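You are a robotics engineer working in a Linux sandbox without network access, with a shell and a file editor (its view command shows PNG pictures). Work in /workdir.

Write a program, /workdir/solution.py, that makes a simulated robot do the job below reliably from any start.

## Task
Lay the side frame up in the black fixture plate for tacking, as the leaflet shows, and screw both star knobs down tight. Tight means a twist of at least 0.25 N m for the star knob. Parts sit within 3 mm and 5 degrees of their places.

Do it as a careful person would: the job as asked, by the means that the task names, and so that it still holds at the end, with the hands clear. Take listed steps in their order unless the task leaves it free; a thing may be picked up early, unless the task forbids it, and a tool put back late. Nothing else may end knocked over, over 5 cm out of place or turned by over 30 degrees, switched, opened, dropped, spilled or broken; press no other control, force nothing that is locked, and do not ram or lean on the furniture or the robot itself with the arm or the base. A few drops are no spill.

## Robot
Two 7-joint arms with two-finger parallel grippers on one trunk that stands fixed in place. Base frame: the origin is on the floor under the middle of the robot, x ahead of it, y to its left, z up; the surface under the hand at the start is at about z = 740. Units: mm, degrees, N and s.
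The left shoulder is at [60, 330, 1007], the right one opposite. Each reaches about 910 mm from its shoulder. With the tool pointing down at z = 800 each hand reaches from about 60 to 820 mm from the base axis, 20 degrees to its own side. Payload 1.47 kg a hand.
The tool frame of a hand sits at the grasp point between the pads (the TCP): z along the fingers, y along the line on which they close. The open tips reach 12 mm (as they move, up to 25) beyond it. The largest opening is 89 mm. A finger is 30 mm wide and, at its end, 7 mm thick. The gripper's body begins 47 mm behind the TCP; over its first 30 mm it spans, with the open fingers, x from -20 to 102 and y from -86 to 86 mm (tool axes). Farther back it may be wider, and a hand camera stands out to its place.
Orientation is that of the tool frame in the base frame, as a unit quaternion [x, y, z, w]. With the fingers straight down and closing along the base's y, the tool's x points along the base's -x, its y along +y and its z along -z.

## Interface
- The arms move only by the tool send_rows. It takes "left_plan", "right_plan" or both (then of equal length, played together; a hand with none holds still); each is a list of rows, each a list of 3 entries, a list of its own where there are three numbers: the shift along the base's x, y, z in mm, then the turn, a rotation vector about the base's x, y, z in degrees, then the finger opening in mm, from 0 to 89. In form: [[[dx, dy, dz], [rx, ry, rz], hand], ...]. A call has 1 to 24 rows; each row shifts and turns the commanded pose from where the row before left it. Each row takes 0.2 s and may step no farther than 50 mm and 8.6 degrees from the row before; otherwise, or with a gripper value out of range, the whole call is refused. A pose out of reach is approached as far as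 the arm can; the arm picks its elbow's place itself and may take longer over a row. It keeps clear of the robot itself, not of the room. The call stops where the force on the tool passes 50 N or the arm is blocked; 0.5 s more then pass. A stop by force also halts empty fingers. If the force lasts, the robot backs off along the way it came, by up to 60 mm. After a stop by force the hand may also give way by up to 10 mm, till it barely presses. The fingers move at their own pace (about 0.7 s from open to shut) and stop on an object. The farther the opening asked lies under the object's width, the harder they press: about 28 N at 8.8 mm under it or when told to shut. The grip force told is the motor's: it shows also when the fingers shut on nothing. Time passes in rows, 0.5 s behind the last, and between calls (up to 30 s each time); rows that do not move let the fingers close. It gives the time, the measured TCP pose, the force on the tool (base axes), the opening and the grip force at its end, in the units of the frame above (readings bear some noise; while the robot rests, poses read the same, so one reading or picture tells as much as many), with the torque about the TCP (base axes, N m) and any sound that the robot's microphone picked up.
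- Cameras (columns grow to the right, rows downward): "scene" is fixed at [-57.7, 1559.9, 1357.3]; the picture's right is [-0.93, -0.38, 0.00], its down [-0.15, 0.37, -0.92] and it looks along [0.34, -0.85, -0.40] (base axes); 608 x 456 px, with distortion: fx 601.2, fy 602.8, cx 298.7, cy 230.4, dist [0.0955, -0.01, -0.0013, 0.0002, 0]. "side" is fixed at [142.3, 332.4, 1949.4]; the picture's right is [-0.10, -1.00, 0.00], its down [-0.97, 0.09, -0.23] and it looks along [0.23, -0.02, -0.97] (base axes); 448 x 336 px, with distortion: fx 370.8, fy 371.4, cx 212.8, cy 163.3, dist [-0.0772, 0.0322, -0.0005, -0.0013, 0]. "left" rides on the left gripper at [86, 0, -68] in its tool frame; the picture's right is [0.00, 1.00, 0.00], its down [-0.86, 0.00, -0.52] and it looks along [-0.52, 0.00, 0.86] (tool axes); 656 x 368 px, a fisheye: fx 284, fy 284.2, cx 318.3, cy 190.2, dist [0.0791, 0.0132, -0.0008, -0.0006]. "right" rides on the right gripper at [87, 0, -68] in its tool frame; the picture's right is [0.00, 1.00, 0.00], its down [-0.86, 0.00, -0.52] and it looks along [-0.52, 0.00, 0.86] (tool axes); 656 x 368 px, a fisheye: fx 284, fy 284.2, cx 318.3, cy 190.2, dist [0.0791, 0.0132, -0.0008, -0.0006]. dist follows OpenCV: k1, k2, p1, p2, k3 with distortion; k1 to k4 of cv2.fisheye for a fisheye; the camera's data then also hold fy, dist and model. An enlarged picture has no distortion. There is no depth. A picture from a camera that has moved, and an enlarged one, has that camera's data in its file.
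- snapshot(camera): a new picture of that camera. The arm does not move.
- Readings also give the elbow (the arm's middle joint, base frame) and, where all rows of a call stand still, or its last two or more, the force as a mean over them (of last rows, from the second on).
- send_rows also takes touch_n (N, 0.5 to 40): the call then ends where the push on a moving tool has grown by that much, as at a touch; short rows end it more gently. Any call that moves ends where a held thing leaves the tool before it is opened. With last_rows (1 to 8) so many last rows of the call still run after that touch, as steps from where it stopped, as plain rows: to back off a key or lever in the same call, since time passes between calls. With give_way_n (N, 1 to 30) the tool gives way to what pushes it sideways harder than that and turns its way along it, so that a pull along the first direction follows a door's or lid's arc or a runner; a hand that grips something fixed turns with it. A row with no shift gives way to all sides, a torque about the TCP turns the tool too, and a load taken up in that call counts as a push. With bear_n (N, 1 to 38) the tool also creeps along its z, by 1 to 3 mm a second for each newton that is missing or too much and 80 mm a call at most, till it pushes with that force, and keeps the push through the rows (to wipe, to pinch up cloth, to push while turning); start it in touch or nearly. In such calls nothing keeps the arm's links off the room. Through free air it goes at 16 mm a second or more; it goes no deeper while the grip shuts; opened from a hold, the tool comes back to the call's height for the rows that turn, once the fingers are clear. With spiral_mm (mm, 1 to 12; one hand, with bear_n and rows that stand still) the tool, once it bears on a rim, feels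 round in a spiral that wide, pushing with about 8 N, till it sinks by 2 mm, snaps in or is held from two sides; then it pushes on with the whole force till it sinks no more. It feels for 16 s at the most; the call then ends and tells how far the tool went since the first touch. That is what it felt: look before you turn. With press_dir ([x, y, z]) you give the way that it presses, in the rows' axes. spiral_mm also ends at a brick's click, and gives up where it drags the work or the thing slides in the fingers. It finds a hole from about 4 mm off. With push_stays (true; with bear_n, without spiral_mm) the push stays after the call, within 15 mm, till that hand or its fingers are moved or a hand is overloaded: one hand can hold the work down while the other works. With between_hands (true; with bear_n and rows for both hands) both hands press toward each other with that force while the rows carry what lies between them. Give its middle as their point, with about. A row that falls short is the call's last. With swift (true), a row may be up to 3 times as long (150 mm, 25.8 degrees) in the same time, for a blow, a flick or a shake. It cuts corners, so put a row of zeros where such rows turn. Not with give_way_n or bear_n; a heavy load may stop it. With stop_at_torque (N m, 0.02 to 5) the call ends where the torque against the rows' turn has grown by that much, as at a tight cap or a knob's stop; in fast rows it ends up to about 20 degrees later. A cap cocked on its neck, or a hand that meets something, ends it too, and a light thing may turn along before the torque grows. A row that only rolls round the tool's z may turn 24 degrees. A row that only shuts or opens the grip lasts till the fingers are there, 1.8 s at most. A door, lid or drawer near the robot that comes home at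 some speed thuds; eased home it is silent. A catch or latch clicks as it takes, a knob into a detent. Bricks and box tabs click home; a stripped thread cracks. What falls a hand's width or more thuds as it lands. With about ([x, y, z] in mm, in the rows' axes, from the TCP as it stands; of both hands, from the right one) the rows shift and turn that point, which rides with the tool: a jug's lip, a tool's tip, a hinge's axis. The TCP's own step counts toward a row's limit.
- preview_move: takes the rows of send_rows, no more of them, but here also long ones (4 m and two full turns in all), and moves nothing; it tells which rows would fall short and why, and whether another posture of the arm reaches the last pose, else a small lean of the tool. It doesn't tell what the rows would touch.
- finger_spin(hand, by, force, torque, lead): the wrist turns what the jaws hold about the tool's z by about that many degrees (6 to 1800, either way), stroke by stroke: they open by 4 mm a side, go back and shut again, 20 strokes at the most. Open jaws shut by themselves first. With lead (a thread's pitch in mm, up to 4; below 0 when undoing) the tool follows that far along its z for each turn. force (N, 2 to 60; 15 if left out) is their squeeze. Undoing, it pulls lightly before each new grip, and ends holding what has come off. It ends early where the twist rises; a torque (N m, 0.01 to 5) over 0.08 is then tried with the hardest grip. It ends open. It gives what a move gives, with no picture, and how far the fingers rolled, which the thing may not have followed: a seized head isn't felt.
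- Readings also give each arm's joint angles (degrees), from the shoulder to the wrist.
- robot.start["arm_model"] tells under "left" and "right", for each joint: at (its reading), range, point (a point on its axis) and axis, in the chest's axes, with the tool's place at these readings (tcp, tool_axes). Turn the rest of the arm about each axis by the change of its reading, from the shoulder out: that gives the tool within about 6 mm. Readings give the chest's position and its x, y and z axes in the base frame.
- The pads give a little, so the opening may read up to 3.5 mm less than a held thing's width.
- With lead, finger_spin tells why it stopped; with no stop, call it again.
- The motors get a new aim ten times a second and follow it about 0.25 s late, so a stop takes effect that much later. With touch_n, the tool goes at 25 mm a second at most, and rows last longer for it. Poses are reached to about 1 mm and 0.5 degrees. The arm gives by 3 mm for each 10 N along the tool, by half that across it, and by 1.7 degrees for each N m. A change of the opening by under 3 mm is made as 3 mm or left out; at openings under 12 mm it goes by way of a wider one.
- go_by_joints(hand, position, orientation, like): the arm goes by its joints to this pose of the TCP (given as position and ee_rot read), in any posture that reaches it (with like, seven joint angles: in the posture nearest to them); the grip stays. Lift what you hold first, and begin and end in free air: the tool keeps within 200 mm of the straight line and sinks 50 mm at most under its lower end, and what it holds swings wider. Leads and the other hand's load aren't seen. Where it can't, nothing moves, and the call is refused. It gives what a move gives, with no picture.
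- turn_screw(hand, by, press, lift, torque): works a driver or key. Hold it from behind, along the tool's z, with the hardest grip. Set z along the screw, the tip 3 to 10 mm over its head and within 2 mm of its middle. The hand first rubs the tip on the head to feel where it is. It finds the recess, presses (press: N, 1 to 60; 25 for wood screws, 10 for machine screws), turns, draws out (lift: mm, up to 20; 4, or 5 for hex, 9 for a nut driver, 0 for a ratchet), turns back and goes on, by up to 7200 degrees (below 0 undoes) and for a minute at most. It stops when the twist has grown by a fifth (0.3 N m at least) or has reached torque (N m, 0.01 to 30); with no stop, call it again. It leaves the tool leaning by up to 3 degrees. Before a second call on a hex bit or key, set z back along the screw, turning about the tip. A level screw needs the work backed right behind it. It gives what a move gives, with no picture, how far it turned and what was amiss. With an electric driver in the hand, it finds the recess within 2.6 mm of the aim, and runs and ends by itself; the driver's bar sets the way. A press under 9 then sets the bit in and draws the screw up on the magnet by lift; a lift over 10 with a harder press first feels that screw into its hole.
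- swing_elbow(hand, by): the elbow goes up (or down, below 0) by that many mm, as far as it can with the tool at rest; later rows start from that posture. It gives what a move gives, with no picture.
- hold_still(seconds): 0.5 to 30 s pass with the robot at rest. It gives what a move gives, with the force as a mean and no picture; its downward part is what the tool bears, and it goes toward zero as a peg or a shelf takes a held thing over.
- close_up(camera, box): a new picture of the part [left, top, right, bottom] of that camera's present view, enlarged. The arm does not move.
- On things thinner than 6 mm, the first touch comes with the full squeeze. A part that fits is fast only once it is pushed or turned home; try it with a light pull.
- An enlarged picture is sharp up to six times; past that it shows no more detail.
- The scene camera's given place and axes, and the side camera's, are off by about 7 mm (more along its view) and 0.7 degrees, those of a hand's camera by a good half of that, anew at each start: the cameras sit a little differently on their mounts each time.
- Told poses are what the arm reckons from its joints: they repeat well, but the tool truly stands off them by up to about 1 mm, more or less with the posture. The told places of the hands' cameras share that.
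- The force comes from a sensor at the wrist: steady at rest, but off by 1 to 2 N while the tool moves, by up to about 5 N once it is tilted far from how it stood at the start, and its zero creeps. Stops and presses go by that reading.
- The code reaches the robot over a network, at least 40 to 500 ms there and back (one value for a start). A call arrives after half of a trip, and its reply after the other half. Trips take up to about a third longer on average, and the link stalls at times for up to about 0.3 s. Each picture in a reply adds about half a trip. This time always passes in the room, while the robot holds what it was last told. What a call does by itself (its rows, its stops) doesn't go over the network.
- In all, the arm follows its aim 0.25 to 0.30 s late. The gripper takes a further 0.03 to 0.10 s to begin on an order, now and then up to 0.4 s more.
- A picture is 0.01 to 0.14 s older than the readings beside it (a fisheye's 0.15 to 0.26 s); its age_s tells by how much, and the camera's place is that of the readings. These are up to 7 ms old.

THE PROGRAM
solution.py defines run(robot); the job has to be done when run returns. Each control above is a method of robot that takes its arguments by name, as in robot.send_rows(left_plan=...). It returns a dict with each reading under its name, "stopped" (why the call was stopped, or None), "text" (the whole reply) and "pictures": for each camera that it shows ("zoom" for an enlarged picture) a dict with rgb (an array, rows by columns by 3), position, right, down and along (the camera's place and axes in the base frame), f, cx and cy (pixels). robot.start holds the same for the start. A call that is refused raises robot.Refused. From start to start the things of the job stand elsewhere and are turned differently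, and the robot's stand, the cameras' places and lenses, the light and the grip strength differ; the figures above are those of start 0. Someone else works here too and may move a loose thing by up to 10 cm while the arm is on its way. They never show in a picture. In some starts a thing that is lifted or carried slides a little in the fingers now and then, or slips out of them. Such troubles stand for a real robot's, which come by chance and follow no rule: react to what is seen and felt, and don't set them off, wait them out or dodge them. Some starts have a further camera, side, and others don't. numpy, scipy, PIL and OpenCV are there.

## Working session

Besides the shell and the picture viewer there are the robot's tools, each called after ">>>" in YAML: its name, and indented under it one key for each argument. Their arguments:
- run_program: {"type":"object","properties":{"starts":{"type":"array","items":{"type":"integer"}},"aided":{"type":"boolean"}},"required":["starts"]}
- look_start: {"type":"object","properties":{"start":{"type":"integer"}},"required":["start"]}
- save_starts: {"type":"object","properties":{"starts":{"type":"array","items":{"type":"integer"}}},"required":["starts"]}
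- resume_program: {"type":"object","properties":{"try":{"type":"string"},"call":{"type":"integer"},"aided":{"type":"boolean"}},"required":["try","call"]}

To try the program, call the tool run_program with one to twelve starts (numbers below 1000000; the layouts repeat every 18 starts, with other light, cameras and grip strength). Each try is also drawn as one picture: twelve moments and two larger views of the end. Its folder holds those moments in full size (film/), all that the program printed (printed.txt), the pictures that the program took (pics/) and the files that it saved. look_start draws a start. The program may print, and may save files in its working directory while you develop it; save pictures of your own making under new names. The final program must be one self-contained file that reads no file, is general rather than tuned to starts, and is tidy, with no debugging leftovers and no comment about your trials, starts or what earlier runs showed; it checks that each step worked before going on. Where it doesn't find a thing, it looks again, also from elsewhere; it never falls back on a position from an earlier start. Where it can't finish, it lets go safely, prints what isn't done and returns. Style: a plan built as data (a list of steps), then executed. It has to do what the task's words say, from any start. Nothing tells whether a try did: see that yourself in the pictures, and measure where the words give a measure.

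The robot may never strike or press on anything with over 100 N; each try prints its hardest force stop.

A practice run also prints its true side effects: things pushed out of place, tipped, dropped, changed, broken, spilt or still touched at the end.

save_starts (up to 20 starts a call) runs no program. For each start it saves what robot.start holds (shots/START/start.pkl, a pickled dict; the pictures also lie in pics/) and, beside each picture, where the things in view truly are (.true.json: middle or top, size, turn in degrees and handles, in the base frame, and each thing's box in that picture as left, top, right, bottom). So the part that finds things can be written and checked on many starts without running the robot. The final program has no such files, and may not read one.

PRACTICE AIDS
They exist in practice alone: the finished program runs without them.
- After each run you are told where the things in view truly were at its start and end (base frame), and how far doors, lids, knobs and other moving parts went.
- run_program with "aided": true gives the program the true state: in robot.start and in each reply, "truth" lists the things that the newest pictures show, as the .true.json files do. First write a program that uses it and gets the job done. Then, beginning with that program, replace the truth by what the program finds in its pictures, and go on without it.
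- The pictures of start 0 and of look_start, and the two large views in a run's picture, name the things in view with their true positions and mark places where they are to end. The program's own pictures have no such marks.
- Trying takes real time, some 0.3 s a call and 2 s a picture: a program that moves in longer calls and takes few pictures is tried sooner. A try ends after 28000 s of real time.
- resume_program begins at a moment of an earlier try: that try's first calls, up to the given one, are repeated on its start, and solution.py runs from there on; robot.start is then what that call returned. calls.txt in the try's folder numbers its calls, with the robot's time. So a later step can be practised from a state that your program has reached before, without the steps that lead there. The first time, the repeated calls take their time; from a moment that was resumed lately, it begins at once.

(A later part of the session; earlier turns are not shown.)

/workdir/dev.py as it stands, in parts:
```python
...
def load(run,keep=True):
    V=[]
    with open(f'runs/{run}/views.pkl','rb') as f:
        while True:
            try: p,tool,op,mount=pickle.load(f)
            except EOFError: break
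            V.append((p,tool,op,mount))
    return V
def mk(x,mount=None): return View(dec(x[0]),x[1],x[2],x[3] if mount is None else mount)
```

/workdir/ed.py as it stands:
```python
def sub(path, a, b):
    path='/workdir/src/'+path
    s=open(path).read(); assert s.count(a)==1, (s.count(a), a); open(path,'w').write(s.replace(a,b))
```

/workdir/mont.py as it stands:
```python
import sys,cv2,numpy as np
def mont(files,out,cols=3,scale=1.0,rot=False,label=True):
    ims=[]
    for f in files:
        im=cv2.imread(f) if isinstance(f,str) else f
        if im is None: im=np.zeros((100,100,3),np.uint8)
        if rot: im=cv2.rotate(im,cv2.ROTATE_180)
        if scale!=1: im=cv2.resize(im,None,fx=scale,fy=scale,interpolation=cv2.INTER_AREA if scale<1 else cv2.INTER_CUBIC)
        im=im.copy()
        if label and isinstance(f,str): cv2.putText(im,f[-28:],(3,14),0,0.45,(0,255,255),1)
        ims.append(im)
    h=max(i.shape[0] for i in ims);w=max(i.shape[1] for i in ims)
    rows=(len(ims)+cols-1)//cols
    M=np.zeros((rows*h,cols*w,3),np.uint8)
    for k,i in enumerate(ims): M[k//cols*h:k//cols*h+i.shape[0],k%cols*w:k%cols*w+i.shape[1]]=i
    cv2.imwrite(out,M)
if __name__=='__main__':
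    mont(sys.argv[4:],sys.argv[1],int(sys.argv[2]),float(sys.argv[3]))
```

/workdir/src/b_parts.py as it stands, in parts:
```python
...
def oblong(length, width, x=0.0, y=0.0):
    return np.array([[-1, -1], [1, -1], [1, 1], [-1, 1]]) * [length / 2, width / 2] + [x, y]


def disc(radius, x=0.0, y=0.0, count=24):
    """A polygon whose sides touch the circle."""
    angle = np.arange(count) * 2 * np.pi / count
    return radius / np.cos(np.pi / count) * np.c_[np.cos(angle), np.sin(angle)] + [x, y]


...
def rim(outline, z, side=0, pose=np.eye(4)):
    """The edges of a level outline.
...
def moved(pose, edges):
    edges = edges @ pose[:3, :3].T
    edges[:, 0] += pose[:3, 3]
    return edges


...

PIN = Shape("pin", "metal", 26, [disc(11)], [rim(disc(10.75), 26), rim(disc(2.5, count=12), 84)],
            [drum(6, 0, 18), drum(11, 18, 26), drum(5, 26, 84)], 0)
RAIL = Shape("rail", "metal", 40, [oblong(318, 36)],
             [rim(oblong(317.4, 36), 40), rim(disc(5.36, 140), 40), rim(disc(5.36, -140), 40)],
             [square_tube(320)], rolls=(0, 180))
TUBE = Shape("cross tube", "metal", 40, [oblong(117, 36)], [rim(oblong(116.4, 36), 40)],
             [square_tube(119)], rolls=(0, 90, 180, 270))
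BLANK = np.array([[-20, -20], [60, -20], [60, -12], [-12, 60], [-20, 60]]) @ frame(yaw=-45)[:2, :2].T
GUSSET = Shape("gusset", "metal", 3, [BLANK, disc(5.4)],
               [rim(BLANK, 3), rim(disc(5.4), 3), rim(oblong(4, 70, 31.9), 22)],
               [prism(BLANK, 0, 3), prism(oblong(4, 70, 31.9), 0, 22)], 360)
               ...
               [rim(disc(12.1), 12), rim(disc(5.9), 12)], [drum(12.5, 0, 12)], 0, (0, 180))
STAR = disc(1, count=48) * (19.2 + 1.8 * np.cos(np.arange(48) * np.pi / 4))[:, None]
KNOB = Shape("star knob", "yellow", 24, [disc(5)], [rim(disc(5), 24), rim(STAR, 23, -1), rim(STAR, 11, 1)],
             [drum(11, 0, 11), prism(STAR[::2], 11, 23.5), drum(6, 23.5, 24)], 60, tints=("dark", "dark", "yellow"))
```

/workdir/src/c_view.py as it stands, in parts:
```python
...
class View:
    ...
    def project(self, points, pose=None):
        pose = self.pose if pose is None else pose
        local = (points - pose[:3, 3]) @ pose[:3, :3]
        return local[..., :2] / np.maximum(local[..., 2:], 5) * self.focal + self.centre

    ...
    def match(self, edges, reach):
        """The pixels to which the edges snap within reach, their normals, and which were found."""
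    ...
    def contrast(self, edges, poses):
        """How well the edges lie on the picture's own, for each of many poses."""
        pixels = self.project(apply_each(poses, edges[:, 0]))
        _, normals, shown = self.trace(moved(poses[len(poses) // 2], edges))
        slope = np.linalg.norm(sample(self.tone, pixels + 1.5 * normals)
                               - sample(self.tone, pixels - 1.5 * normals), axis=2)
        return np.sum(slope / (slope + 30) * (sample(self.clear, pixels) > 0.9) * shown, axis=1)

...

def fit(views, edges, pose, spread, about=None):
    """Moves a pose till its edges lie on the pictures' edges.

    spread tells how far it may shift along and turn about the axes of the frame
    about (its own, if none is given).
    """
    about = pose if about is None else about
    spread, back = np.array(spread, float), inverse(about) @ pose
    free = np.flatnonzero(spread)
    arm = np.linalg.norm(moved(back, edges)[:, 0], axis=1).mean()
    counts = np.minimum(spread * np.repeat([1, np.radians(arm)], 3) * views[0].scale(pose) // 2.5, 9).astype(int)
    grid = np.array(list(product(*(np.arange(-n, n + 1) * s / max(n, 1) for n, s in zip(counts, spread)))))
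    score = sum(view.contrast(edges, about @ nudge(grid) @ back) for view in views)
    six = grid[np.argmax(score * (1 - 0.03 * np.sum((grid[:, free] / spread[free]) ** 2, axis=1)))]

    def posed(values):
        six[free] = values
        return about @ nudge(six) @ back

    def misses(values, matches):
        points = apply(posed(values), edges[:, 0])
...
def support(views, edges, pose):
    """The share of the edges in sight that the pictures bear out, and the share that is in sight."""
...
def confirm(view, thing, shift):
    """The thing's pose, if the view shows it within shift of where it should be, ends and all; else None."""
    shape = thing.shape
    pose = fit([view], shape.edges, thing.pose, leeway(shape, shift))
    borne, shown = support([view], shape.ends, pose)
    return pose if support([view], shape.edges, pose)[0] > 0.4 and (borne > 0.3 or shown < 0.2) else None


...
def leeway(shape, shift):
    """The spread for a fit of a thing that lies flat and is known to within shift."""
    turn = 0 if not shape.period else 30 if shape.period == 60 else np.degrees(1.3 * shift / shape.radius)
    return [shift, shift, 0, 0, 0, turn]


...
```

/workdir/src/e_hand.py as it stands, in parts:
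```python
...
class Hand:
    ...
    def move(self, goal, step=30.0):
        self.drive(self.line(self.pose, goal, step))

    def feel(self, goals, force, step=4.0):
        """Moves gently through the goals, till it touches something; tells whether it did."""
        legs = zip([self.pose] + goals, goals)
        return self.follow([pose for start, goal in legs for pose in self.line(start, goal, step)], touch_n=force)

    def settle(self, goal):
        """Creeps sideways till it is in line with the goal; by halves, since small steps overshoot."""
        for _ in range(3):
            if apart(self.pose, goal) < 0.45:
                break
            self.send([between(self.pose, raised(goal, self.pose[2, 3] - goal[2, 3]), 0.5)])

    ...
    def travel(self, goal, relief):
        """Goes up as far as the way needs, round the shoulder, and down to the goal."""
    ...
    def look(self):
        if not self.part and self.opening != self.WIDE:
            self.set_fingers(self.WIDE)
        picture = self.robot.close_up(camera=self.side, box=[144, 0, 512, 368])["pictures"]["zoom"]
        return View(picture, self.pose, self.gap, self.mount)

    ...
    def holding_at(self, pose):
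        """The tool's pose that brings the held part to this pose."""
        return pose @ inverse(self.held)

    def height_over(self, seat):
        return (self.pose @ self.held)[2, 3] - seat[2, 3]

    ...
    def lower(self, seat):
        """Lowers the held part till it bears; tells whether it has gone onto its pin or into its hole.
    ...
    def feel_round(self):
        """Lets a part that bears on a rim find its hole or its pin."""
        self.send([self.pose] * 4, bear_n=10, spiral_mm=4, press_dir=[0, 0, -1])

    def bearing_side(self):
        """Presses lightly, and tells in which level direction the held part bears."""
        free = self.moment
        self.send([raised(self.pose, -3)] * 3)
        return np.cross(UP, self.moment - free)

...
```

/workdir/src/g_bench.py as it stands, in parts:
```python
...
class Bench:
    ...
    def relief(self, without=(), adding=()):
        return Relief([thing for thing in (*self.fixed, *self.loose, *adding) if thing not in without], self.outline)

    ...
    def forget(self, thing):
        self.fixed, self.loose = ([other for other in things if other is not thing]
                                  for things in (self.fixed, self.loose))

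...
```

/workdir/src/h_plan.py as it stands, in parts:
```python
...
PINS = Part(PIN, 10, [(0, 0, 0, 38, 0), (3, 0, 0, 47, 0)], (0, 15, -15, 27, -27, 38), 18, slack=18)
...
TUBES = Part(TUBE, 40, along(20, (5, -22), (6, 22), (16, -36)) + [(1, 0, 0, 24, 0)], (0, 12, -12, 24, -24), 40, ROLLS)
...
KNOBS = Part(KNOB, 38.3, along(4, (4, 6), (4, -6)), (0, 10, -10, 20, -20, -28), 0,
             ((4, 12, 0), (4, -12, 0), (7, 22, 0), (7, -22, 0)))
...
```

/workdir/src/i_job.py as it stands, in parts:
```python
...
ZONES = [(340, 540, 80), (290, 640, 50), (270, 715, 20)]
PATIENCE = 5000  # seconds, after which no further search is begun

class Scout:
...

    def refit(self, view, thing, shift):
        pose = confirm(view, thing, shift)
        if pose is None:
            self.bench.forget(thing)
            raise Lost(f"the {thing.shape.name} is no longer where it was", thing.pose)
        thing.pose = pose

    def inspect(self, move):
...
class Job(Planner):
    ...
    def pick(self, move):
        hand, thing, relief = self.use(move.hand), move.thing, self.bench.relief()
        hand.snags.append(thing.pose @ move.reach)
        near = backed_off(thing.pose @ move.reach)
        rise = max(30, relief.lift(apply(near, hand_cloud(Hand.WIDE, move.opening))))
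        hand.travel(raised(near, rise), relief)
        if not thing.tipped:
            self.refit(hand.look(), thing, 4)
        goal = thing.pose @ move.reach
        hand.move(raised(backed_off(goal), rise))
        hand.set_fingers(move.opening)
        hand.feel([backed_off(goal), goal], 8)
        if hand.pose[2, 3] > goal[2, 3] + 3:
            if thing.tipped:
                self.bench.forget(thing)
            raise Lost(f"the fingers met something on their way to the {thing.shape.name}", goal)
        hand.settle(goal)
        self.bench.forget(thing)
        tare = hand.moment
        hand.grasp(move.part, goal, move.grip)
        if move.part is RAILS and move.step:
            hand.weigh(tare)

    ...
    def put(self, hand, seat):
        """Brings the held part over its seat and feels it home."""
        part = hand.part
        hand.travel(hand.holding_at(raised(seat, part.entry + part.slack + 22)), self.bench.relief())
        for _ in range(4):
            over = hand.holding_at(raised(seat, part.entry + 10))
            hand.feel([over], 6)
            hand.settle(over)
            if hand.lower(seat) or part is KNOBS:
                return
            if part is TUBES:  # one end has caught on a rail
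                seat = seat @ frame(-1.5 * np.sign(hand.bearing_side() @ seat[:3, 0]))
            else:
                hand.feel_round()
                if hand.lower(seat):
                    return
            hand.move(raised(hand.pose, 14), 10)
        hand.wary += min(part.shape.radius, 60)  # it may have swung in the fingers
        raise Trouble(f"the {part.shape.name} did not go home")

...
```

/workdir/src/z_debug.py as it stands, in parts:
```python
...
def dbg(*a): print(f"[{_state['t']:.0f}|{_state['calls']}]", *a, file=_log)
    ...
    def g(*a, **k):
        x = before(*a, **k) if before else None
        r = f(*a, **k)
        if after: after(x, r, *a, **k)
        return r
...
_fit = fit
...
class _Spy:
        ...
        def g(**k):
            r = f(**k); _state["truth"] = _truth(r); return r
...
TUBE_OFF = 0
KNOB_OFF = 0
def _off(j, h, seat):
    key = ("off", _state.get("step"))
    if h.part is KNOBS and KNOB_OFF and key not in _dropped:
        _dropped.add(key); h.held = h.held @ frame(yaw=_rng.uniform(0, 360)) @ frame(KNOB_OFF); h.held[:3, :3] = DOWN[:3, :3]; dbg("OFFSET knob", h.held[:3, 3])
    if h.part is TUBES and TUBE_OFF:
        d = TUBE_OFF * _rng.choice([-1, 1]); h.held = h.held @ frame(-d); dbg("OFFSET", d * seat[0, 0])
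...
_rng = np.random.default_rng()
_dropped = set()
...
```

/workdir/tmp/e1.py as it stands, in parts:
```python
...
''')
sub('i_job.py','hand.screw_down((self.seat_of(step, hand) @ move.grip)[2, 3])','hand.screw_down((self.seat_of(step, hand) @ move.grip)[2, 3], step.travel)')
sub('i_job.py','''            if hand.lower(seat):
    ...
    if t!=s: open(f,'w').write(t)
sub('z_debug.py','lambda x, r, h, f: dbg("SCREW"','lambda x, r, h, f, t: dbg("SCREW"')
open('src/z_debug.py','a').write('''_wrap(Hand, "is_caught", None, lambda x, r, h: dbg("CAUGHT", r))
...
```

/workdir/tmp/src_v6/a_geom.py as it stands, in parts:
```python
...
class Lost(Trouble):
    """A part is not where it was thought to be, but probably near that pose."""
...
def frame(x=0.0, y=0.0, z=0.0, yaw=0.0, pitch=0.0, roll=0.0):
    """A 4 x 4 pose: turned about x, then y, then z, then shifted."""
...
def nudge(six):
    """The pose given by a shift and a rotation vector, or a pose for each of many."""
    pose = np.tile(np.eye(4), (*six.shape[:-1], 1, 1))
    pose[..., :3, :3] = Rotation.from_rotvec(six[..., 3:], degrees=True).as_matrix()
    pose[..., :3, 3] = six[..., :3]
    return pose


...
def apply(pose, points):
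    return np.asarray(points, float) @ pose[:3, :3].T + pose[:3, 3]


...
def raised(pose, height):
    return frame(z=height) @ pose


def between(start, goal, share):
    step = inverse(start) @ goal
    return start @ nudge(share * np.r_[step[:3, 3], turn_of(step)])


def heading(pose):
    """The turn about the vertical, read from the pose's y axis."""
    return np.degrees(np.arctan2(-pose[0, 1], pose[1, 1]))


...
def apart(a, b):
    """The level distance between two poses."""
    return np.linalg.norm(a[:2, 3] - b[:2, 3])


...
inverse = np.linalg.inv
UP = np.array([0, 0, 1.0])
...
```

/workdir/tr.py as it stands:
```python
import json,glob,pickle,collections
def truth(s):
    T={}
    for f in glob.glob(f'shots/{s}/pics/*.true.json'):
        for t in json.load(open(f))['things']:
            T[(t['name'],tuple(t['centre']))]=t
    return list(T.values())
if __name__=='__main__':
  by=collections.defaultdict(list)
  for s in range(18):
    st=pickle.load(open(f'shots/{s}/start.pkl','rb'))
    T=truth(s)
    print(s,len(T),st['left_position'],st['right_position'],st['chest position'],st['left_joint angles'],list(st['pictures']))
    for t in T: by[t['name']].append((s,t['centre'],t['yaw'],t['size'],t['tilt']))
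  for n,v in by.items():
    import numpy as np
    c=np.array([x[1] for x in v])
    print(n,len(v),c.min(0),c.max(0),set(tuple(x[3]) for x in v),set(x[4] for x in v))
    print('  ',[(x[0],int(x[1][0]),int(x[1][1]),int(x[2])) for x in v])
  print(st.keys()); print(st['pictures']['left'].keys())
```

```bash
cd /workdir; cat > t48.py <<'E'
from dev import *
name=sys.argv[1]
P=[(r,mk(a),mk(b),p) for r,a,b,p in pickle.load(open(f'tmp/pairs_{name}.pkl','rb'))]
sh=globals()[name]
def fixn(outline,z,side=0,n=None):
    c,rows=np.c_[outline,np.full(len(outline),z)],[]
    for k,(a,b) in enumerate(zip(c,np.roll(c,-1,axis=0))):
        m=1 if n is None else n[k]
        rows+=[[a+(b-a)*(j+.5)/m,(b-a)/m,side*np.cross(b-a,UP) if side else UP,np.zeros(3)] for j in range(m)]
    return np.array(rows)
A=np.arange(48)*np.pi/4
def star(r,a,b): return disc(1,count=48)*(r+a*np.cos(A)+b*np.cos(2*A))[:,None]
def counts(o): return [int(np.clip(np.linalg.norm(b-a)/3,1,24)) for a,b in zip(o,np.roll(o,-1,axis=0))]
def blank(g): return np.array([[-20-g[0],-20-g[0]],[60+g[1],-20-g[0]],[60+g[1],-12+g[2]-g[1]],[-12+g[2]-g[1],60+g[1]],[-20-g[0],60+g[1]]])@frame(yaw=-45)[:2,:2].T
M={'KNOB':([5,24,19.2,1.8,0,23,11],lambda q:[fixn(disc(q[0]),q[1]),fixn(star(*q[2:5]),q[5],-1),fixn(star(*q[2:5]),q[6],1)]),
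   'PIN':([10.75,26,2.5,84],lambda q:[fixn(disc(q[0]),q[1]),fixn(disc(q[2],count=12),q[3])]),
   'COLLAR':([12.1,12,5.9,12],lambda q:[fixn(disc(q[0]),q[1]),fixn(disc(q[2]),q[3])]),
   'BAR':([190,22,14,5.5],lambda q:[fixn(oblong(q[0],q[1]),q[2],0,counts(oblong(190,22))),fixn(disc(q[3]),q[2])]),
   'TUBE':([116.4,36,40],lambda q:[fixn(oblong(q[0],q[1]),q[2],0,counts(oblong(116,36)))]),
   'RAIL':([317.4,36,40,5.36],lambda q:[fixn(oblong(q[0],q[1]),q[2],0,counts(oblong(317,36))),fixn(disc(q[3],140),q[2]),fixn(disc(q[3],-140),q[2])]),
   'GUSSET':([0,0,0,3,5.4,4,70,31.9,22],lambda q:[fixn(blank(q[:3]),q[3],0,counts(BLANK)),fixn(disc(q[4]),q[3]),fixn(oblong(q[5],q[6],q[7]),q[8],0,counts(oblong(4,70)))])}
q,model=M[name]; q=np.array(q,float); q0=q.copy(); E=lambda q:np.vstack(model(q))
def report(q):
    e=E(q); out=[]; poses=[]; B=[]
    for r,a,b,p in P:
        t=fit([a],e,p,leeway(sh,5)); n=fit([b],e,t,leeway(sh,4)); poses.append((t,n))
        d=frame(yaw=-heading(b.tool))[:2,:2]@(n-t)[:2,3]
        out.append([support([a],e,t)[0],support([b],e,n)[0],*d,heading(inverse(t)@n)])
    out=np.array(out); print('q',q,'\n  sup top',np.percentile(out[:,0],[0,50]),'near',np.percentile(out[:,1],[0,50]),'delta',out[:,2:].mean(0),out[:,2:].std(0)); return poses
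poses=report(q)
for it in range(3):
    e=E(q); Mt=[[v.match(moved(p,e),4 if it==0 else 3) for v,p in zip(x[1:3],pp)] for x,pp in zip(P,poses)]
    def res(z):
        e=E(z[:len(q)]); out=[(z[:len(q)]-q0)/1.0]
        for k,(x,pp,mm) in enumerate(zip(P,poses,Mt)):
            w=z[len(q)+6*k:len(q)+6*k+6]; ps=[p@frame(u[0],u[1],0,u[2]) for p,u in zip(pp,(w[:3],w[3:]))]
            out.append((ps[1]-ps[0])[:2,3]*1.5); out.append(w[[2,5]]*0.05)
            for v,p,(px,nm,f) in zip(x[1:3],ps,mm): out.append(np.sum((v.project(apply(p,e[:,0]))-px)*nm,axis=1)[f])
        return np.concatenate(out)
    z=least_squares(res,np.r_[q,np.zeros(6*len(P))],loss='cauchy',f_scale=1.2,max_nfev=6).x
    q=z[:len(q)]; poses=report(q)
E
(timeout 560 python3 t48.py KNOB > tmp/k.txt 2>&1 &  timeout 560 python3 t48.py PIN > tmp/p.txt 2>&1; wait); cat tmp/k.txt tmp/p.txt
```

```text
q [ 5.  24.  19.2  1.8  0.  23.  11. ] 
  sup top [0.68 0.8 ] near [0.49 0.58] delta [ 0.81  0.15 -0.8 ] [0.5  0.42 3.75]
q [ 5.14 24.61 18.82  1.98 -0.02 23.26 12.51] 
  sup top [0.75 0.9 ] near [0.68 0.89] delta [0.41 0.17 0.17] [0.41 0.4  0.69]
q [ 5.12 24.98 18.74  2.09  0.03 23.46 13.26] 
  sup top [0.75 0.9 ] near [0.81 0.9 ] delta [0.13 0.16 0.04] [0.38 0.39 0.29]
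q [ 5.12 24.95 18.73  2.1   0.03 23.44 13.22] 
  sup top [0.75 0.9 ] near [0.78 0.9 ] delta [ 0.15  0.16 -0.02] [0.38 0.39 0.21]
q [10.75 26.    2.5  84.  ] 
  sup top [0.64 0.78] near [0.61 0.67] delta [-0.45  0.28  0.  ] [0.37 0.34 0.  ]
q [10.73 25.73  2.06 84.37] 
  sup top [0.78 0.94] near [0.78 0.86] delta [-0.37  0.25  0.  ] [0.38 0.36 0.  ]
q [10.76 25.03  2.05 83.94] 
  sup top [0.78 0.94] near [0.72 0.85] delta [-0.04  0.25  0.  ] [0.37 0.37 0.  ]
q [10.76 25.03  2.05 83.96] 
  sup top [0.81 0.94] near [0.78 0.86] delta [-0.05  0.24  0.  ] [0.36 0.37 0.  ]
```

```bash
cd /workdir; (for n in GUSSET COLLAR TUBE; do timeout 250 python3 t48.py $n > tmp/$n.txt 2>&1; done & for n in BAR RAIL; do timeout 270 python3 t48.py $n > tmp/$n.txt 2>&1; done; wait); for n in GUSSET COLLAR TUBE BAR RAIL; do echo $n; sed -n '1,2p;7,8p' tmp/$n.txt; done
```

```text
GUSSET
q [ 0.   0.   0.   3.   5.4  4.  70.  31.9 22. ] 
  sup top [0.55 0.72] near [0.5  0.81] delta [ 0.26  0.24 -0.05] [0.43 0.38 0.1 ]
q [ 0.26  0.31  0.02  3.8   5.13  3.33 69.52 31.83 22.91] 
  sup top [0.8  0.85] near [0.7  0.89] delta [-0.    0.26 -0.03] [0.39 0.39 0.1 ]
COLLAR
q [12.1 12.   5.9 12. ] 
  sup top [0.79 0.96] near [0.54 0.77] delta [-0.07  0.1   0.  ] [0.42 0.46 0.  ]
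q [12.16 11.78  5.81 11.87] 
  sup top [0.75 0.95] near [0.65 0.77] delta [-0.02  0.11  0.  ] [0.41 0.46 0.  ]
TUBE
q [116.4  36.   40. ] 
  sup top [0.71 0.89] near [0.25 0.88] delta [-0.17  0.12 -0.02] [0.72 0.33 0.33]
q [116.49  36.41  39.86] 
  sup top [0.82 0.94] near [0.24 0.89] delta [-0.05  0.08 -0.01] [0.64 0.27 0.26]
BAR
q [190.   22.   14.    5.5] 
  sup top [0.62 0.91] near [0.76 0.88] delta [-0.14 -0.01 -0.05] [0.44 0.37 0.08]
q [190.    22.02  14.1    5.5 ] 
  sup top [0.67 0.92] near [0.74 0.87] delta [-0.17 -0.01 -0.05] [0.42 0.36 0.07]
RAIL
q [317.4   36.    40.     5.36] 
  sup top [0.51 0.83] near [0.   0.86] delta [-0.03 -0.1  -0.02] [0.66 0.41 0.1 ]
q [317.62  36.36  40.06   5.1 ] 
  sup top [0.68 0.86] near [0.   0.92] delta [-0.22 -0.1  -0.03] [0.59 0.46 0.07]
```

```bash
cd /workdir; cp -r src tmp/src_v7; python3 - <<'E'
from ed import sub
sub('b_parts.py','[rim(disc(10.75), 26), rim(disc(2.5, count=12), 84)]','[rim(disc(10.75), 25), rim(disc(2.05, count=12), 84)]')
sub('b_parts.py','[rim(oblong(317.4, 36), 40), rim(disc(5.36, 140), 40), rim(disc(5.36, -140), 40)]','[rim(oblong(317.6, 36.4), 40), rim(disc(5.1, 140), 40), rim(disc(5.1, -140), 40)]')
sub('b_parts.py','[rim(oblong(116.4, 36), 40)]','[rim(oblong(116.5, 36.4), 40)]')
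sub('b_parts.py','BLANK = np.array([[-20, -20], [60, -20], [60, -12], [-12, 60], [-20, 60]]) @ frame(yaw=-45)[:2, :2].T','BLANK = np.array([[-28.6, 0], [28.3, -57], [34, -51.3], [34, 51.3], [28.3, 57]])')
sub('b_parts.py','[rim(BLANK, 3), rim(disc(5.4), 3), rim(oblong(4, 70, 31.9), 22)]','[rim(BLANK, 3.8), rim(disc(5.15), 3.8), rim(oblong(3.3, 69.5, 31.85), 22.9)]')
sub('b_parts.py','(19.2 + 1.8 * np.cos','(18.75 + 2.1 * np.cos')
sub('b_parts.py','[rim(disc(5), 24), rim(STAR, 23, -1), rim(STAR, 11, 1)]','[rim(disc(5.1), 25), rim(STAR, 23.4, -1), rim(STAR, 13.2, 1)]')
E
python3 -c "
import numpy as np
g=[0.26,0.31,0.02];c=np.sqrt(.5)
print((np.array([[-20-g[0],-20-g[0]],[60+g[1],-20-g[0]],[60+g[1],-12+g[2]-g[1]],[-12+g[2]-g[1],60+g[1]],[-20-g[0],60+g[1]]])@np.array([[c,c],[-c,c]]).T).round(2))"; sed -n 160,291p src/c_view.py; cat src/g_bench.py; cat t35.py
```

```text
[[-28.65   0.  ]
 [ 28.32 -56.97]
 [ 33.96 -51.34]
 [ 33.96  51.34]
 [ 28.32  56.97]]
    return posed(values)


def support(views, edges, pose):
    """The share of the edges in sight that the pictures bear out, and the share that is in sight."""
    edges = moved(pose, edges)
    shown = np.array([view.trace(edges)[2] for view in views])
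    borne = []
    for view in views:
        pixels, _, found = view.match(edges, 3)
        misses = np.linalg.norm(pixels - view.project(edges[:, 0]), axis=1)
        borne.append(found & (misses < max(1.2, 0.65 * view.scale(pose))))
    return np.sum(borne) / max(shown.sum(), 1), shown.any(axis=0).mean()


def confirm(view, thing, shift):
    """The thing's pose, if the view shows it within shift of where it should be, ends and all; else None."""
    shape = thing.shape
    pose = fit([view], shape.edges, thing.pose, leeway(shape, shift))
    borne, shown = support([view], shape.ends, pose)
    return pose if support([view], shape.edges, pose)[0] > 0.4 and (borne > 0.3 or shown < 0.2) else None


class Chart:
    """A level grid over a part of the bench; rows run along x, columns along y."""

    def __init__(self, low, high, step=1.5):
        self.low, self.step = np.array(low, float), step
        self.size = tuple(np.ceil((high - self.low) / step).astype(int))

    def cells(self, points):
        return (np.asarray(points)[..., :2] - self.low) / self.step

    def paint(self, image, points, value):
        outline = cv2.convexHull(np.round(16 * self.cells(points)[:, ::-1]).astype(np.int32))
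        return cv2.fillConvexPoly(image, outline, float(value), cv2.LINE_8, 4)

    def picture(self, views, colour, z):
        """The colour's mask as all views together show it at this height."""
        points = np.dstack([*(np.indices(self.size) * self.step + self.low[:, None, None]), np.full(self.size, z)])
        total, weight = np.zeros((2, *self.size), np.float32)
        for view in views:
            pixels, eye = view.project(points), view.pose[:3, 3]
            steep = (eye[2] - z) / np.linalg.norm(points - eye, axis=2)
            share = sample(view.clear, pixels) * steep ** 8
            if colour != "metal":
                share *= 1 - 0.95 * sample(view.mask("glare"), pixels)
            total += share * sample(view.mask(colour), pixels)
            weight += share
        return total / np.maximum(weight, 1e-6)


def stencil(shape, yaw, step):
    """Weights that give the mean over the shape's faces less the mean over a band round them."""
    half = np.ceil((np.linalg.norm(np.vstack(shape.faces), axis=1).max() + 8) / step) * step
    chart = Chart([-half] * 2, np.full(2, half + step / 2), step / 3)
    inside = np.zeros(np.add(chart.size, 1), np.float32)
    for face in shape.faces:
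        outline = face @ frame(yaw=yaw)[:2, :2].T + step / 3
        inside = np.abs(inside - chart.paint(np.zeros_like(inside), outline, 1))
    outside = cv2.distanceTransform((inside == 0).astype(np.uint8), cv2.DIST_L2, 3) * step / 3
    band = ((outside > 1) & (outside < 6)).astype(np.float32)
    count = int(round(2 * half / step)) + 1
    weights = cv2.resize(inside / inside.sum() - band / band.sum(), (count, count), interpolation=cv2.INTER_AREA)
    return 2 * weights / np.abs(weights).sum()


def candidates(views, shape, chart, taken=()):
    """Poses on the bench at which the views show the shape's colour in its outline, best first."""
    mask = chart.picture(views, shape.colour, BENCH + shape.level)
    for outline in taken:
        chart.paint(mask, outline, 0)
    turns = wrap(np.arange(0, shape.period, np.degrees(7 / shape.radius)), shape.period) if shape.period > 60 else [0]
    best, best_turn = np.full((2, *chart.size), -1, np.float32)
    for turn in turns:
        score = cv2.filter2D(mask, -1, stencil(shape, turn, chart.step), borderType=cv2.BORDER_CONSTANT)
        best_turn[score > best] = turn
        best = np.maximum(best, score)
    peaks = np.argwhere((best == ndimage.maximum_filter(best, 13)) & (best > 0.3))
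    return sorted(((float(best[i, j]), frame(*(chart.low + chart.step * np.array([i, j])), BENCH, best_turn[i, j]))
                   for i, j in peaks), key=lambda peak: -peak[0])


def calibrate(views, plate):
    """The plate's pose, and the error of the camera's seat that makes all views of it agree."""
    def posed(values):
        return plate @ frame(values[0], values[1], 0, values[2])

    def misses(values, matches):
        points = apply(posed(values), PLATE.edges[:, 0])
        return np.concatenate([values[3:] / [6, 6, 6, 0.6, 0.6, 0.6]] + [
            np.sum((view.project(points, view.mounted(values[3:])) - pixels) * normals, axis=1)[found]
            for view, (pixels, normals, found) in zip(views, matches)])

    values = np.zeros(9)
    for spread, reach in ((16, 8), (12, 6), (6, 4), (3, 3), (1, 2)):
        poses = [fit([view], PLATE.edges, posed(values), [spread, spread, 0, 0, 0, spread / 8]) for view in views]
        poses = [fit([view], PLATE.edges, pose, [2, 2, spread, 0, 0, 0]) for view, pose in zip(views, poses)]
        matches = [view.match(moved(pose, PLATE.edges), reach) for view, pose in zip(views, poses)]
        values = least_squares(misses, values, args=(matches,), loss="cauchy", f_scale=reach / 2.5).x
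        for view in views:
            view.remount(values[3:])
    return posed(values), values[3:]


def likeness(view, shape, pose):
    """How much one view shows of the shape's colour inside its outline and not round it."""
    weights = stencil(shape, heading(pose), 1.5)
    half = 0.75 * (len(weights) - 1)
    chart = Chart(pose[:2, 3] - half, pose[:2, 3] + half + 0.75)
    return np.sum(weights * chart.picture([view], shape.colour, pose[2, 3] + shape.level))


def leeway(shape, shift):
    """The spread for a fit of a thing that lies flat and is known to within shift."""
    turn = 0 if not shape.period else 30 if shape.period == 60 else np.degrees(1.3 * shift / shape.radius)
    return [shift, shift, 0, 0, 0, turn]


def examine(views, shape, pose):
    """The pose as the best of the nearest views shows it, and how sure that is (0 to 1)."""
    def worth(view):
        ray = view.pose[:3, 3] - pose[:3, 3]
        return view.trace(moved(pose, shape.edges))[2].mean() * ray[2] / np.linalg.norm(ray)

    results = []
    for view in sorted(views, key=worth)[-3:]:
        fitted = fit([view], shape.edges, pose, leeway(shape, 5))
        borne, shown = support([view], shape.edges, fitted)
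        results.append((borne * min(1, shown / 0.55) * min(1, likeness(view, shape, fitted) / 0.7), fitted))
    return max(results, key=lambda result: result[0])



# ---------------------------------------------------------------- the bench

class Bench:
    """What is known to stand where."""

    def __init__(self, hands):
        self.fixed = [Thing(COLUMN, frame(*hand.chain.shoulder[:2], BENCH)) for hand in hands]
        self.loose = []
        self.leads = []  # points near which a missing part was last known to be
        self.outline = None

    def relief(self, without=(), adding=()):
        return Relief([thing for thing in (*self.fixed, *self.loose, *adding) if thing not in without], self.outline)

    def map_outline(self, views, plate):
        """The bench's top is the green that reaches up to the plate."""
        chart = Chart([100, -800], [1100, 1100], 4)
        green = ndimage.binary_opening(chart.picture(views, "green", BENCH) > 0.6, iterations=3)
        labels, _ = ndimage.label(chart.paint(green.astype(np.uint8), apply(plate, 1.4 * PLATE.corners), 1))
        top = np.argwhere(green & (labels == np.argmax(np.bincount(labels[green]))))
        self.outline = cv2.convexHull((chart.low + chart.step * top).astype(np.float32))[:, 0]

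    def forget(self, thing):
        self.fixed, self.loose = ([other for other in things if other is not thing]
                                  for things in (self.fixed, self.loose))

    def lose(self, thing):
        """Forgets a thing, so that it is looked for anew from where it was."""
        self.forget(thing)
        self.leads.append(apply(thing.pose, thing.shape.middle))

    def strike_off(self, views):
        """Forgets the loose things that ought to be in plain view, but are not there; tells whether it did."""
        count = len(self.loose)
        for thing in self.loose:
            plain = [view for view in views if unit(view.pose[:3, 3] - thing.pose[:3, 3])[2] > 0.8
                     and support([view], thing.shape.edges, thing.pose)[1] > 0.55 and not thing.tipped]
            if plain and all(confirm(view, thing, 5) is None for view in plain):
                self.lose(thing)
        return len(self.loose) < count

    def find(self, views, shape, count):
        """Up to count things of this shape, not yet known, that stand freely on the bench."""
        chart = Chart(self.outline.min(axis=0) - 60, self.outline.max(axis=0) + 60, 2)
        taken = [solid for thing in self.fixed + self.loose for solid in thing.solids]
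        peaks = [pose for _, pose in candidates(views, shape, chart, taken) if within(self.outline, pose[:3, 3]) > -15]
        results = [examine(views, shape, pose) for pose in peaks[:count + 6]]
        found = []
        for sureness, pose in sorted(results, key=lambda result: -result[0]):
            if sureness > 0.55 and len(found) < count:
                if self.relief(adding=found).height(apply(pose, shape.edges[:, 0])).max() < BENCH + 2:
                    found.append(Thing(shape, pose))
        return found

    def masks(self, views, shape):
        return [strangeness(view, self.fixed + self.loose, self.outline, shape.tints[0]) for view in views]

    def strange_spot(self, views, shape, centre, but):
        """Where the views most plainly show something unknown of the shape's colour, or None."""
        points, strange = strange_points(views, self.masks(views, shape), self.relief(), centre, 300)
        strange -= np.linalg.norm(points[:, :2] - centre[:2], axis=1) / 1500
        for spot in but:
            strange[np.linalg.norm(points[:, :2] - spot[:2], axis=1) < 45] = 0
        return points[np.argmax(strange)] if strange.max() > 0.45 else None

    def find_fallen(self, views, shape, spot):
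        """The thing of this shape that lies about the spot in any pose, or None."""
        masks, relief = self.masks(views, shape), self.relief()
        results = [fit_any_pose(views, masks, shape, relief, spot) for _ in range(2)]
        pose, sureness = max(results, key=lambda result: result[1])
        leaflet = Relief([thing for thing in self.fixed if thing.shape is LEAFLET], self.outline)
        is_printed = leaflet.height(apply(pose, shape.middle)) > BENCH
        if sureness < 0.35 or is_printed:
            return None
        flat = frame(*pose[:2, 3], BENCH, heading(pose))
        is_flat = np.linalg.norm(apply(pose, shape.corners) - apply(flat, shape.corners), axis=1).max() < 4
        return Thing(shape, flat) if is_flat else Thing(shape, pose, tipped=True)
# survey regression over recorded views
exec(open('/workdir/dev.py').read())
import resource,re,os
SH={v.name:v for v in list(globals().values()) if isinstance(v,Shape)}
def first(run,n):
    V=[]
    with open(f'runs/{run}/views.pkl','rb') as f:
        while len(V)<n:
            try: V.append(pickle.load(f))
            except EOFError: break
    return V
class R: pass
for run in sys.argv[1:]:
    t0=time.process_time()
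    txt=open(f'runs/{run}/trace.txt').read(); head=txt[:txt.index('FIND')]; n=len(re.findall(r'\] VIEW',head))
    V=first(run,n); nl=n-7
    mounts=[V[nl-1][3],V[n-1][3]]
    vs=[mk(x,mounts[0 if k<nl else 1]) for k,x in enumerate(V)]
    st=pickle.load(open('runs/020_start36/bench.pkl','rb'))['start']
    r=R(); r.start=st; j=Scout(r)
    x,y=500,230
    peaks=candidates(vs[:nl-3],PLATE,Chart([x-300,y-350],[x+300,y+350],3))
    pose=fit(vs[:nl-3],PLATE.edges,peaks[0][1],[6,6,0,0,0,2])
    plate,leaflet=Thing(PLATE,pose),Thing(LEAFLET,frame(170)@pose); j.bench.fixed+=[plate,leaflet]
    j.bench.map_outline(vs,pose); leaflet.pose=j.find_leaflet(vs,leaflet.pose)
    j.bench.fixed+=j.bench.find(vs,RACK,1); j.take_stock(vs)
    o=j.bench.outline
    print(run,n,'plate',xyy(pose)[[0,1,3]],'outline',o.min(0),o.max(0),'leaflet',xyy(leaflet.pose)[[0,1,3]],'rack',sum(t.shape is RACK for t in j.bench.fixed),'missing',{s.name:c for s,c in j.missing().items()},'mem',resource.getrusage(0).ru_maxrss//1024,'t',round(time.process_time()-t0),flush=True)
    if os.path.exists(f'runs/{run}/bench.pkl'):
        b=pickle.load(open(f'runs/{run}/bench.pkl','rb'))
        for t in j.bench.loose:
            d=min([apart(t.pose,p) for nme,p in b['loose'] if nme==t.shape.name],default=999)
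            if d>2: print('   differs',t.shape.name,xyy(t.pose),round(d,1))
```

```bash
cd /workdir; python3 - <<'E'
from ed import sub
sub('i_job.py','''    def refit(self, view, thing, shift):
        pose = confirm(view, thing, shift)
        if pose is None:
            self.bench.forget(thing)
            raise Lost(f"the {thing.shape.name} is no longer where it was", thing.pose)
        thing.pose = pose
''','''    def refit(self, view, thing, shift, weight=1.0):
        """Corrects the thing's pose by this view; it has this weight where it agrees with the last one."""
        pose = confirm(view, thing, shift)
        if pose is None:
            self.bench.forget(thing)
            raise Lost(f"the {thing.shape.name} is no longer where it was", thing.pose)
        thing.pose = between(thing.pose, pose, weight) if apart(thing.pose, pose) < 3.5 else pose
''')
sub('i_job.py','self.refit(hand.look(), thing, 4)','self.refit(hand.look(), thing, 4, 0.5)')
sub('i_job.py','''        part = hand.part
        hand.travel(hand.holding_at(raised(seat, part.entry + part.slack + 22)), self.bench.relief())
        for _ in range(4):
            over = hand.holding_at(raised(seat, part.entry + 10))
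            hand.feel([over], 6)
            hand.settle(over)
            if hand.lower(seat) or part is KNOBS:
                return
            if part is TUBES:  # one end has caught on a rail
                seat = seat @ frame(-1.5 * np.sign(hand.bearing_side() @ seat[:3, 0]))
            else:
                hand.feel_round()
                if hand.lower(seat):
                    return
            hand.move(raised(hand.pose, 14), 10)
''','''        part, height = hand.part, hand.part.entry
        hand.travel(hand.holding_at(raised(seat, height + part.slack + 22)), self.bench.relief())
        for shift in PROBES if part is PINS else 4 * PROBES[:1]:
            over = hand.holding_at(raised(seat @ frame(*shift), height + 10))
            hand.feel([over], 6)
            hand.settle(over)
            if hand.lower(seat) or part is KNOBS:
                return
            height = hand.height_over(seat)
            if part is TUBES:  # one end has caught on a rail
                seat = seat @ frame(-1.5 * np.sign(hand.bearing_side() @ seat[:3, 0]))
            elif part is not PINS:
                hand.feel_round()
                if hand.lower(seat):
                    return
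            hand.move(raised(hand.pose, 12), 10)
''')
sub('i_job.py','''PATIENCE = 5000''','''# Where a pin is tried round its hole, one spot after the other; if it were rubbed about, it would swing in the fingers.
PROBES = [(0, 0), (2.4, 0), (-2.4, 0), (1.2, 2), (-1.2, -2), (1.2, -2), (-1.2, 2), (4.8, 0), (-4.8, 0)]
PATIENCE = 5000''')
sub('c_view.py','''def fit(views, edges, pose, spread, about=None):
    """Moves a pose till its edges lie on the pictures' edges.

    spread tells how far it may shift along and turn about the axes of the frame
    about (its own, if none is given).
    """
    about = pose if about is None else about
    spread, back = np.array(spread, float), inverse(about) @ pose
    free = np.flatnonzero(spread)
    arm = np.linalg.norm(moved(back, edges)[:, 0], axis=1).mean()''','''def fit(views, edges, pose, spread):
    """Moves a pose till its edges lie on the pictures' edges; spread tells how far it may shift and turn."""
    spread, free = np.array(spread, float), np.flatnonzero(spread)
    arm = np.linalg.norm(edges[:, 0], axis=1).mean()''')
sub('c_view.py','view.contrast(edges, about @ nudge(grid) @ back)','view.contrast(edges, pose @ nudge(grid))')
sub('c_view.py','return about @ nudge(six) @ back','return pose @ nudge(six)')
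sub('z_debug.py','''def fit(views, edges, pose, spread, about=None):
    r = _fit(views, edges, pose, spread, about)''','''def fit(views, edges, pose, spread, about=None):
    r = _fit(views, edges, pose, spread)''')
sub('z_debug.py','''KNOB_OFF = 0
''','''KNOB_OFF = 0
PIN_OFF = 1
''')
sub('z_debug.py','''    if h.part is TUBES and TUBE_OFF:''','''    if h.part is PINS and PIN_OFF and key not in _dropped:
        _dropped.add(key); d = np.array([_rng.choice([-1, 1]) * _rng.uniform(1.5, 4), _rng.normal() * 0.8, 0]) * (_rng.random() < 0.7); s = _rng.uniform(13, 22) * (_rng.random() < 0.5)
        h.held = h.held @ frame(d[0], d[1], s); dbg("OFFSET pin", d, s)
    if h.part is TUBES and TUBE_OFF:''')
E
grep -n "about" src/[a-y]*.py | grep -v '"""\|#' ; cat src/a_geom.py | sed -n 1,60p; cat build.sh
```

```text
"""Lays the side frame up in the fixture plate and screws both star knobs down.

The hand cameras survey the bench and are calibrated on the plate. Each part is
then looked at closely, gripped, measured in the fingers over its place, felt
home and checked. The left hand places everything; what it cannot take straight
from above is first set down within its reach. Units: mm, degrees, N.
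"""
from contextlib import suppress
from dataclasses import dataclass, replace
from functools import cached_property, lru_cache
from itertools import islice, product, takewhile

import cv2
import numpy as np
from scipy import ndimage
from scipy.optimize import least_squares
from scipy.spatial import ConvexHull
from scipy.spatial.transform import Rotation

BENCH = 740.0
THREAD_PITCH = 1.5


class Trouble(Exception):
    """A step did not work; it may be tried again."""


class Lost(Trouble):
    """A part is not where it was thought to be, but probably near that pose."""

    def __init__(self, message, where):
        super().__init__(message)
        self.where = where[:3, 3]


# ---------------------------------------------------------------- geometry

def frame(x=0.0, y=0.0, z=0.0, yaw=0.0, pitch=0.0, roll=0.0):
    """A 4 x 4 pose: turned about x, then y, then z, then shifted."""
    pose = np.eye(4)
    if yaw or pitch or roll:
        pose[:3, :3] = Rotation.from_euler("ZYX", [yaw, pitch, roll], degrees=True).as_matrix()
    pose[:3, 3] = x, y, z
    return pose


def nudge(six):
    """The pose given by a shift and a rotation vector, or a pose for each of many."""
    pose = np.tile(np.eye(4), (*six.shape[:-1], 1, 1))
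    pose[..., :3, :3] = Rotation.from_rotvec(six[..., 3:], degrees=True).as_matrix()
    pose[..., :3, 3] = six[..., :3]
    return pose


def unit(vectors):
    return vectors / np.maximum(np.linalg.norm(vectors, axis=-1, keepdims=True), 1e-9)


def turn_of(matrix):
    return Rotation.from_matrix(matrix[:3, :3]).as_rotvec(degrees=True)
#!/bin/bash
# build.sh [final] : concatenates src/ into solution.py
cd /workdir
if [ "$1" = final ]; then cat src/[a-y]_*.py > solution.py; else cat src/[a-z]_*.py > solution.py; fi
mkdir -p tmp/b && cd tmp/b && python3 -c "import runpy; runpy.run_path('/workdir/solution.py')" && wc -l /workdir/solution.py
```

```bash
cd /workdir; ./build.sh; python3 t35.py 029_start115 029_start116 2>&1 | cut -c1-220
```

```text
2034 /workdir/solution.py
029_start115 16 plate [454.44 249.69  -0.1 ] outline [ 188. -456.] [980. 952.] leaflet [678.33 272.38   3.4 ] rack 1 missing {} mem 384 t 13
   differs cross tube [ 282.32 -144.67  740.      8.79] 3.1
   differs cross tube [321.92 -19.88 740.     6.33] 2.8
   differs star knob [285.53 382.32 740.   -14.02] 2.3
   differs star knob [258.94  99.14 740.    20.68] 3.0
029_start116 16 plate [554.76 200.49  -0.05] outline [ 292. -500.] [1084.  904.] leaflet [771.61 147.95   0.87] rack 1 missing {} mem 438 t 12
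   differs gusset [510.1  439.02 740.   132.05] 3.6
   differs gusset [392.38 387.85 740.   114.06] 3.5
   differs star knob [349.45  35.88 740.     8.35] 2.5
```

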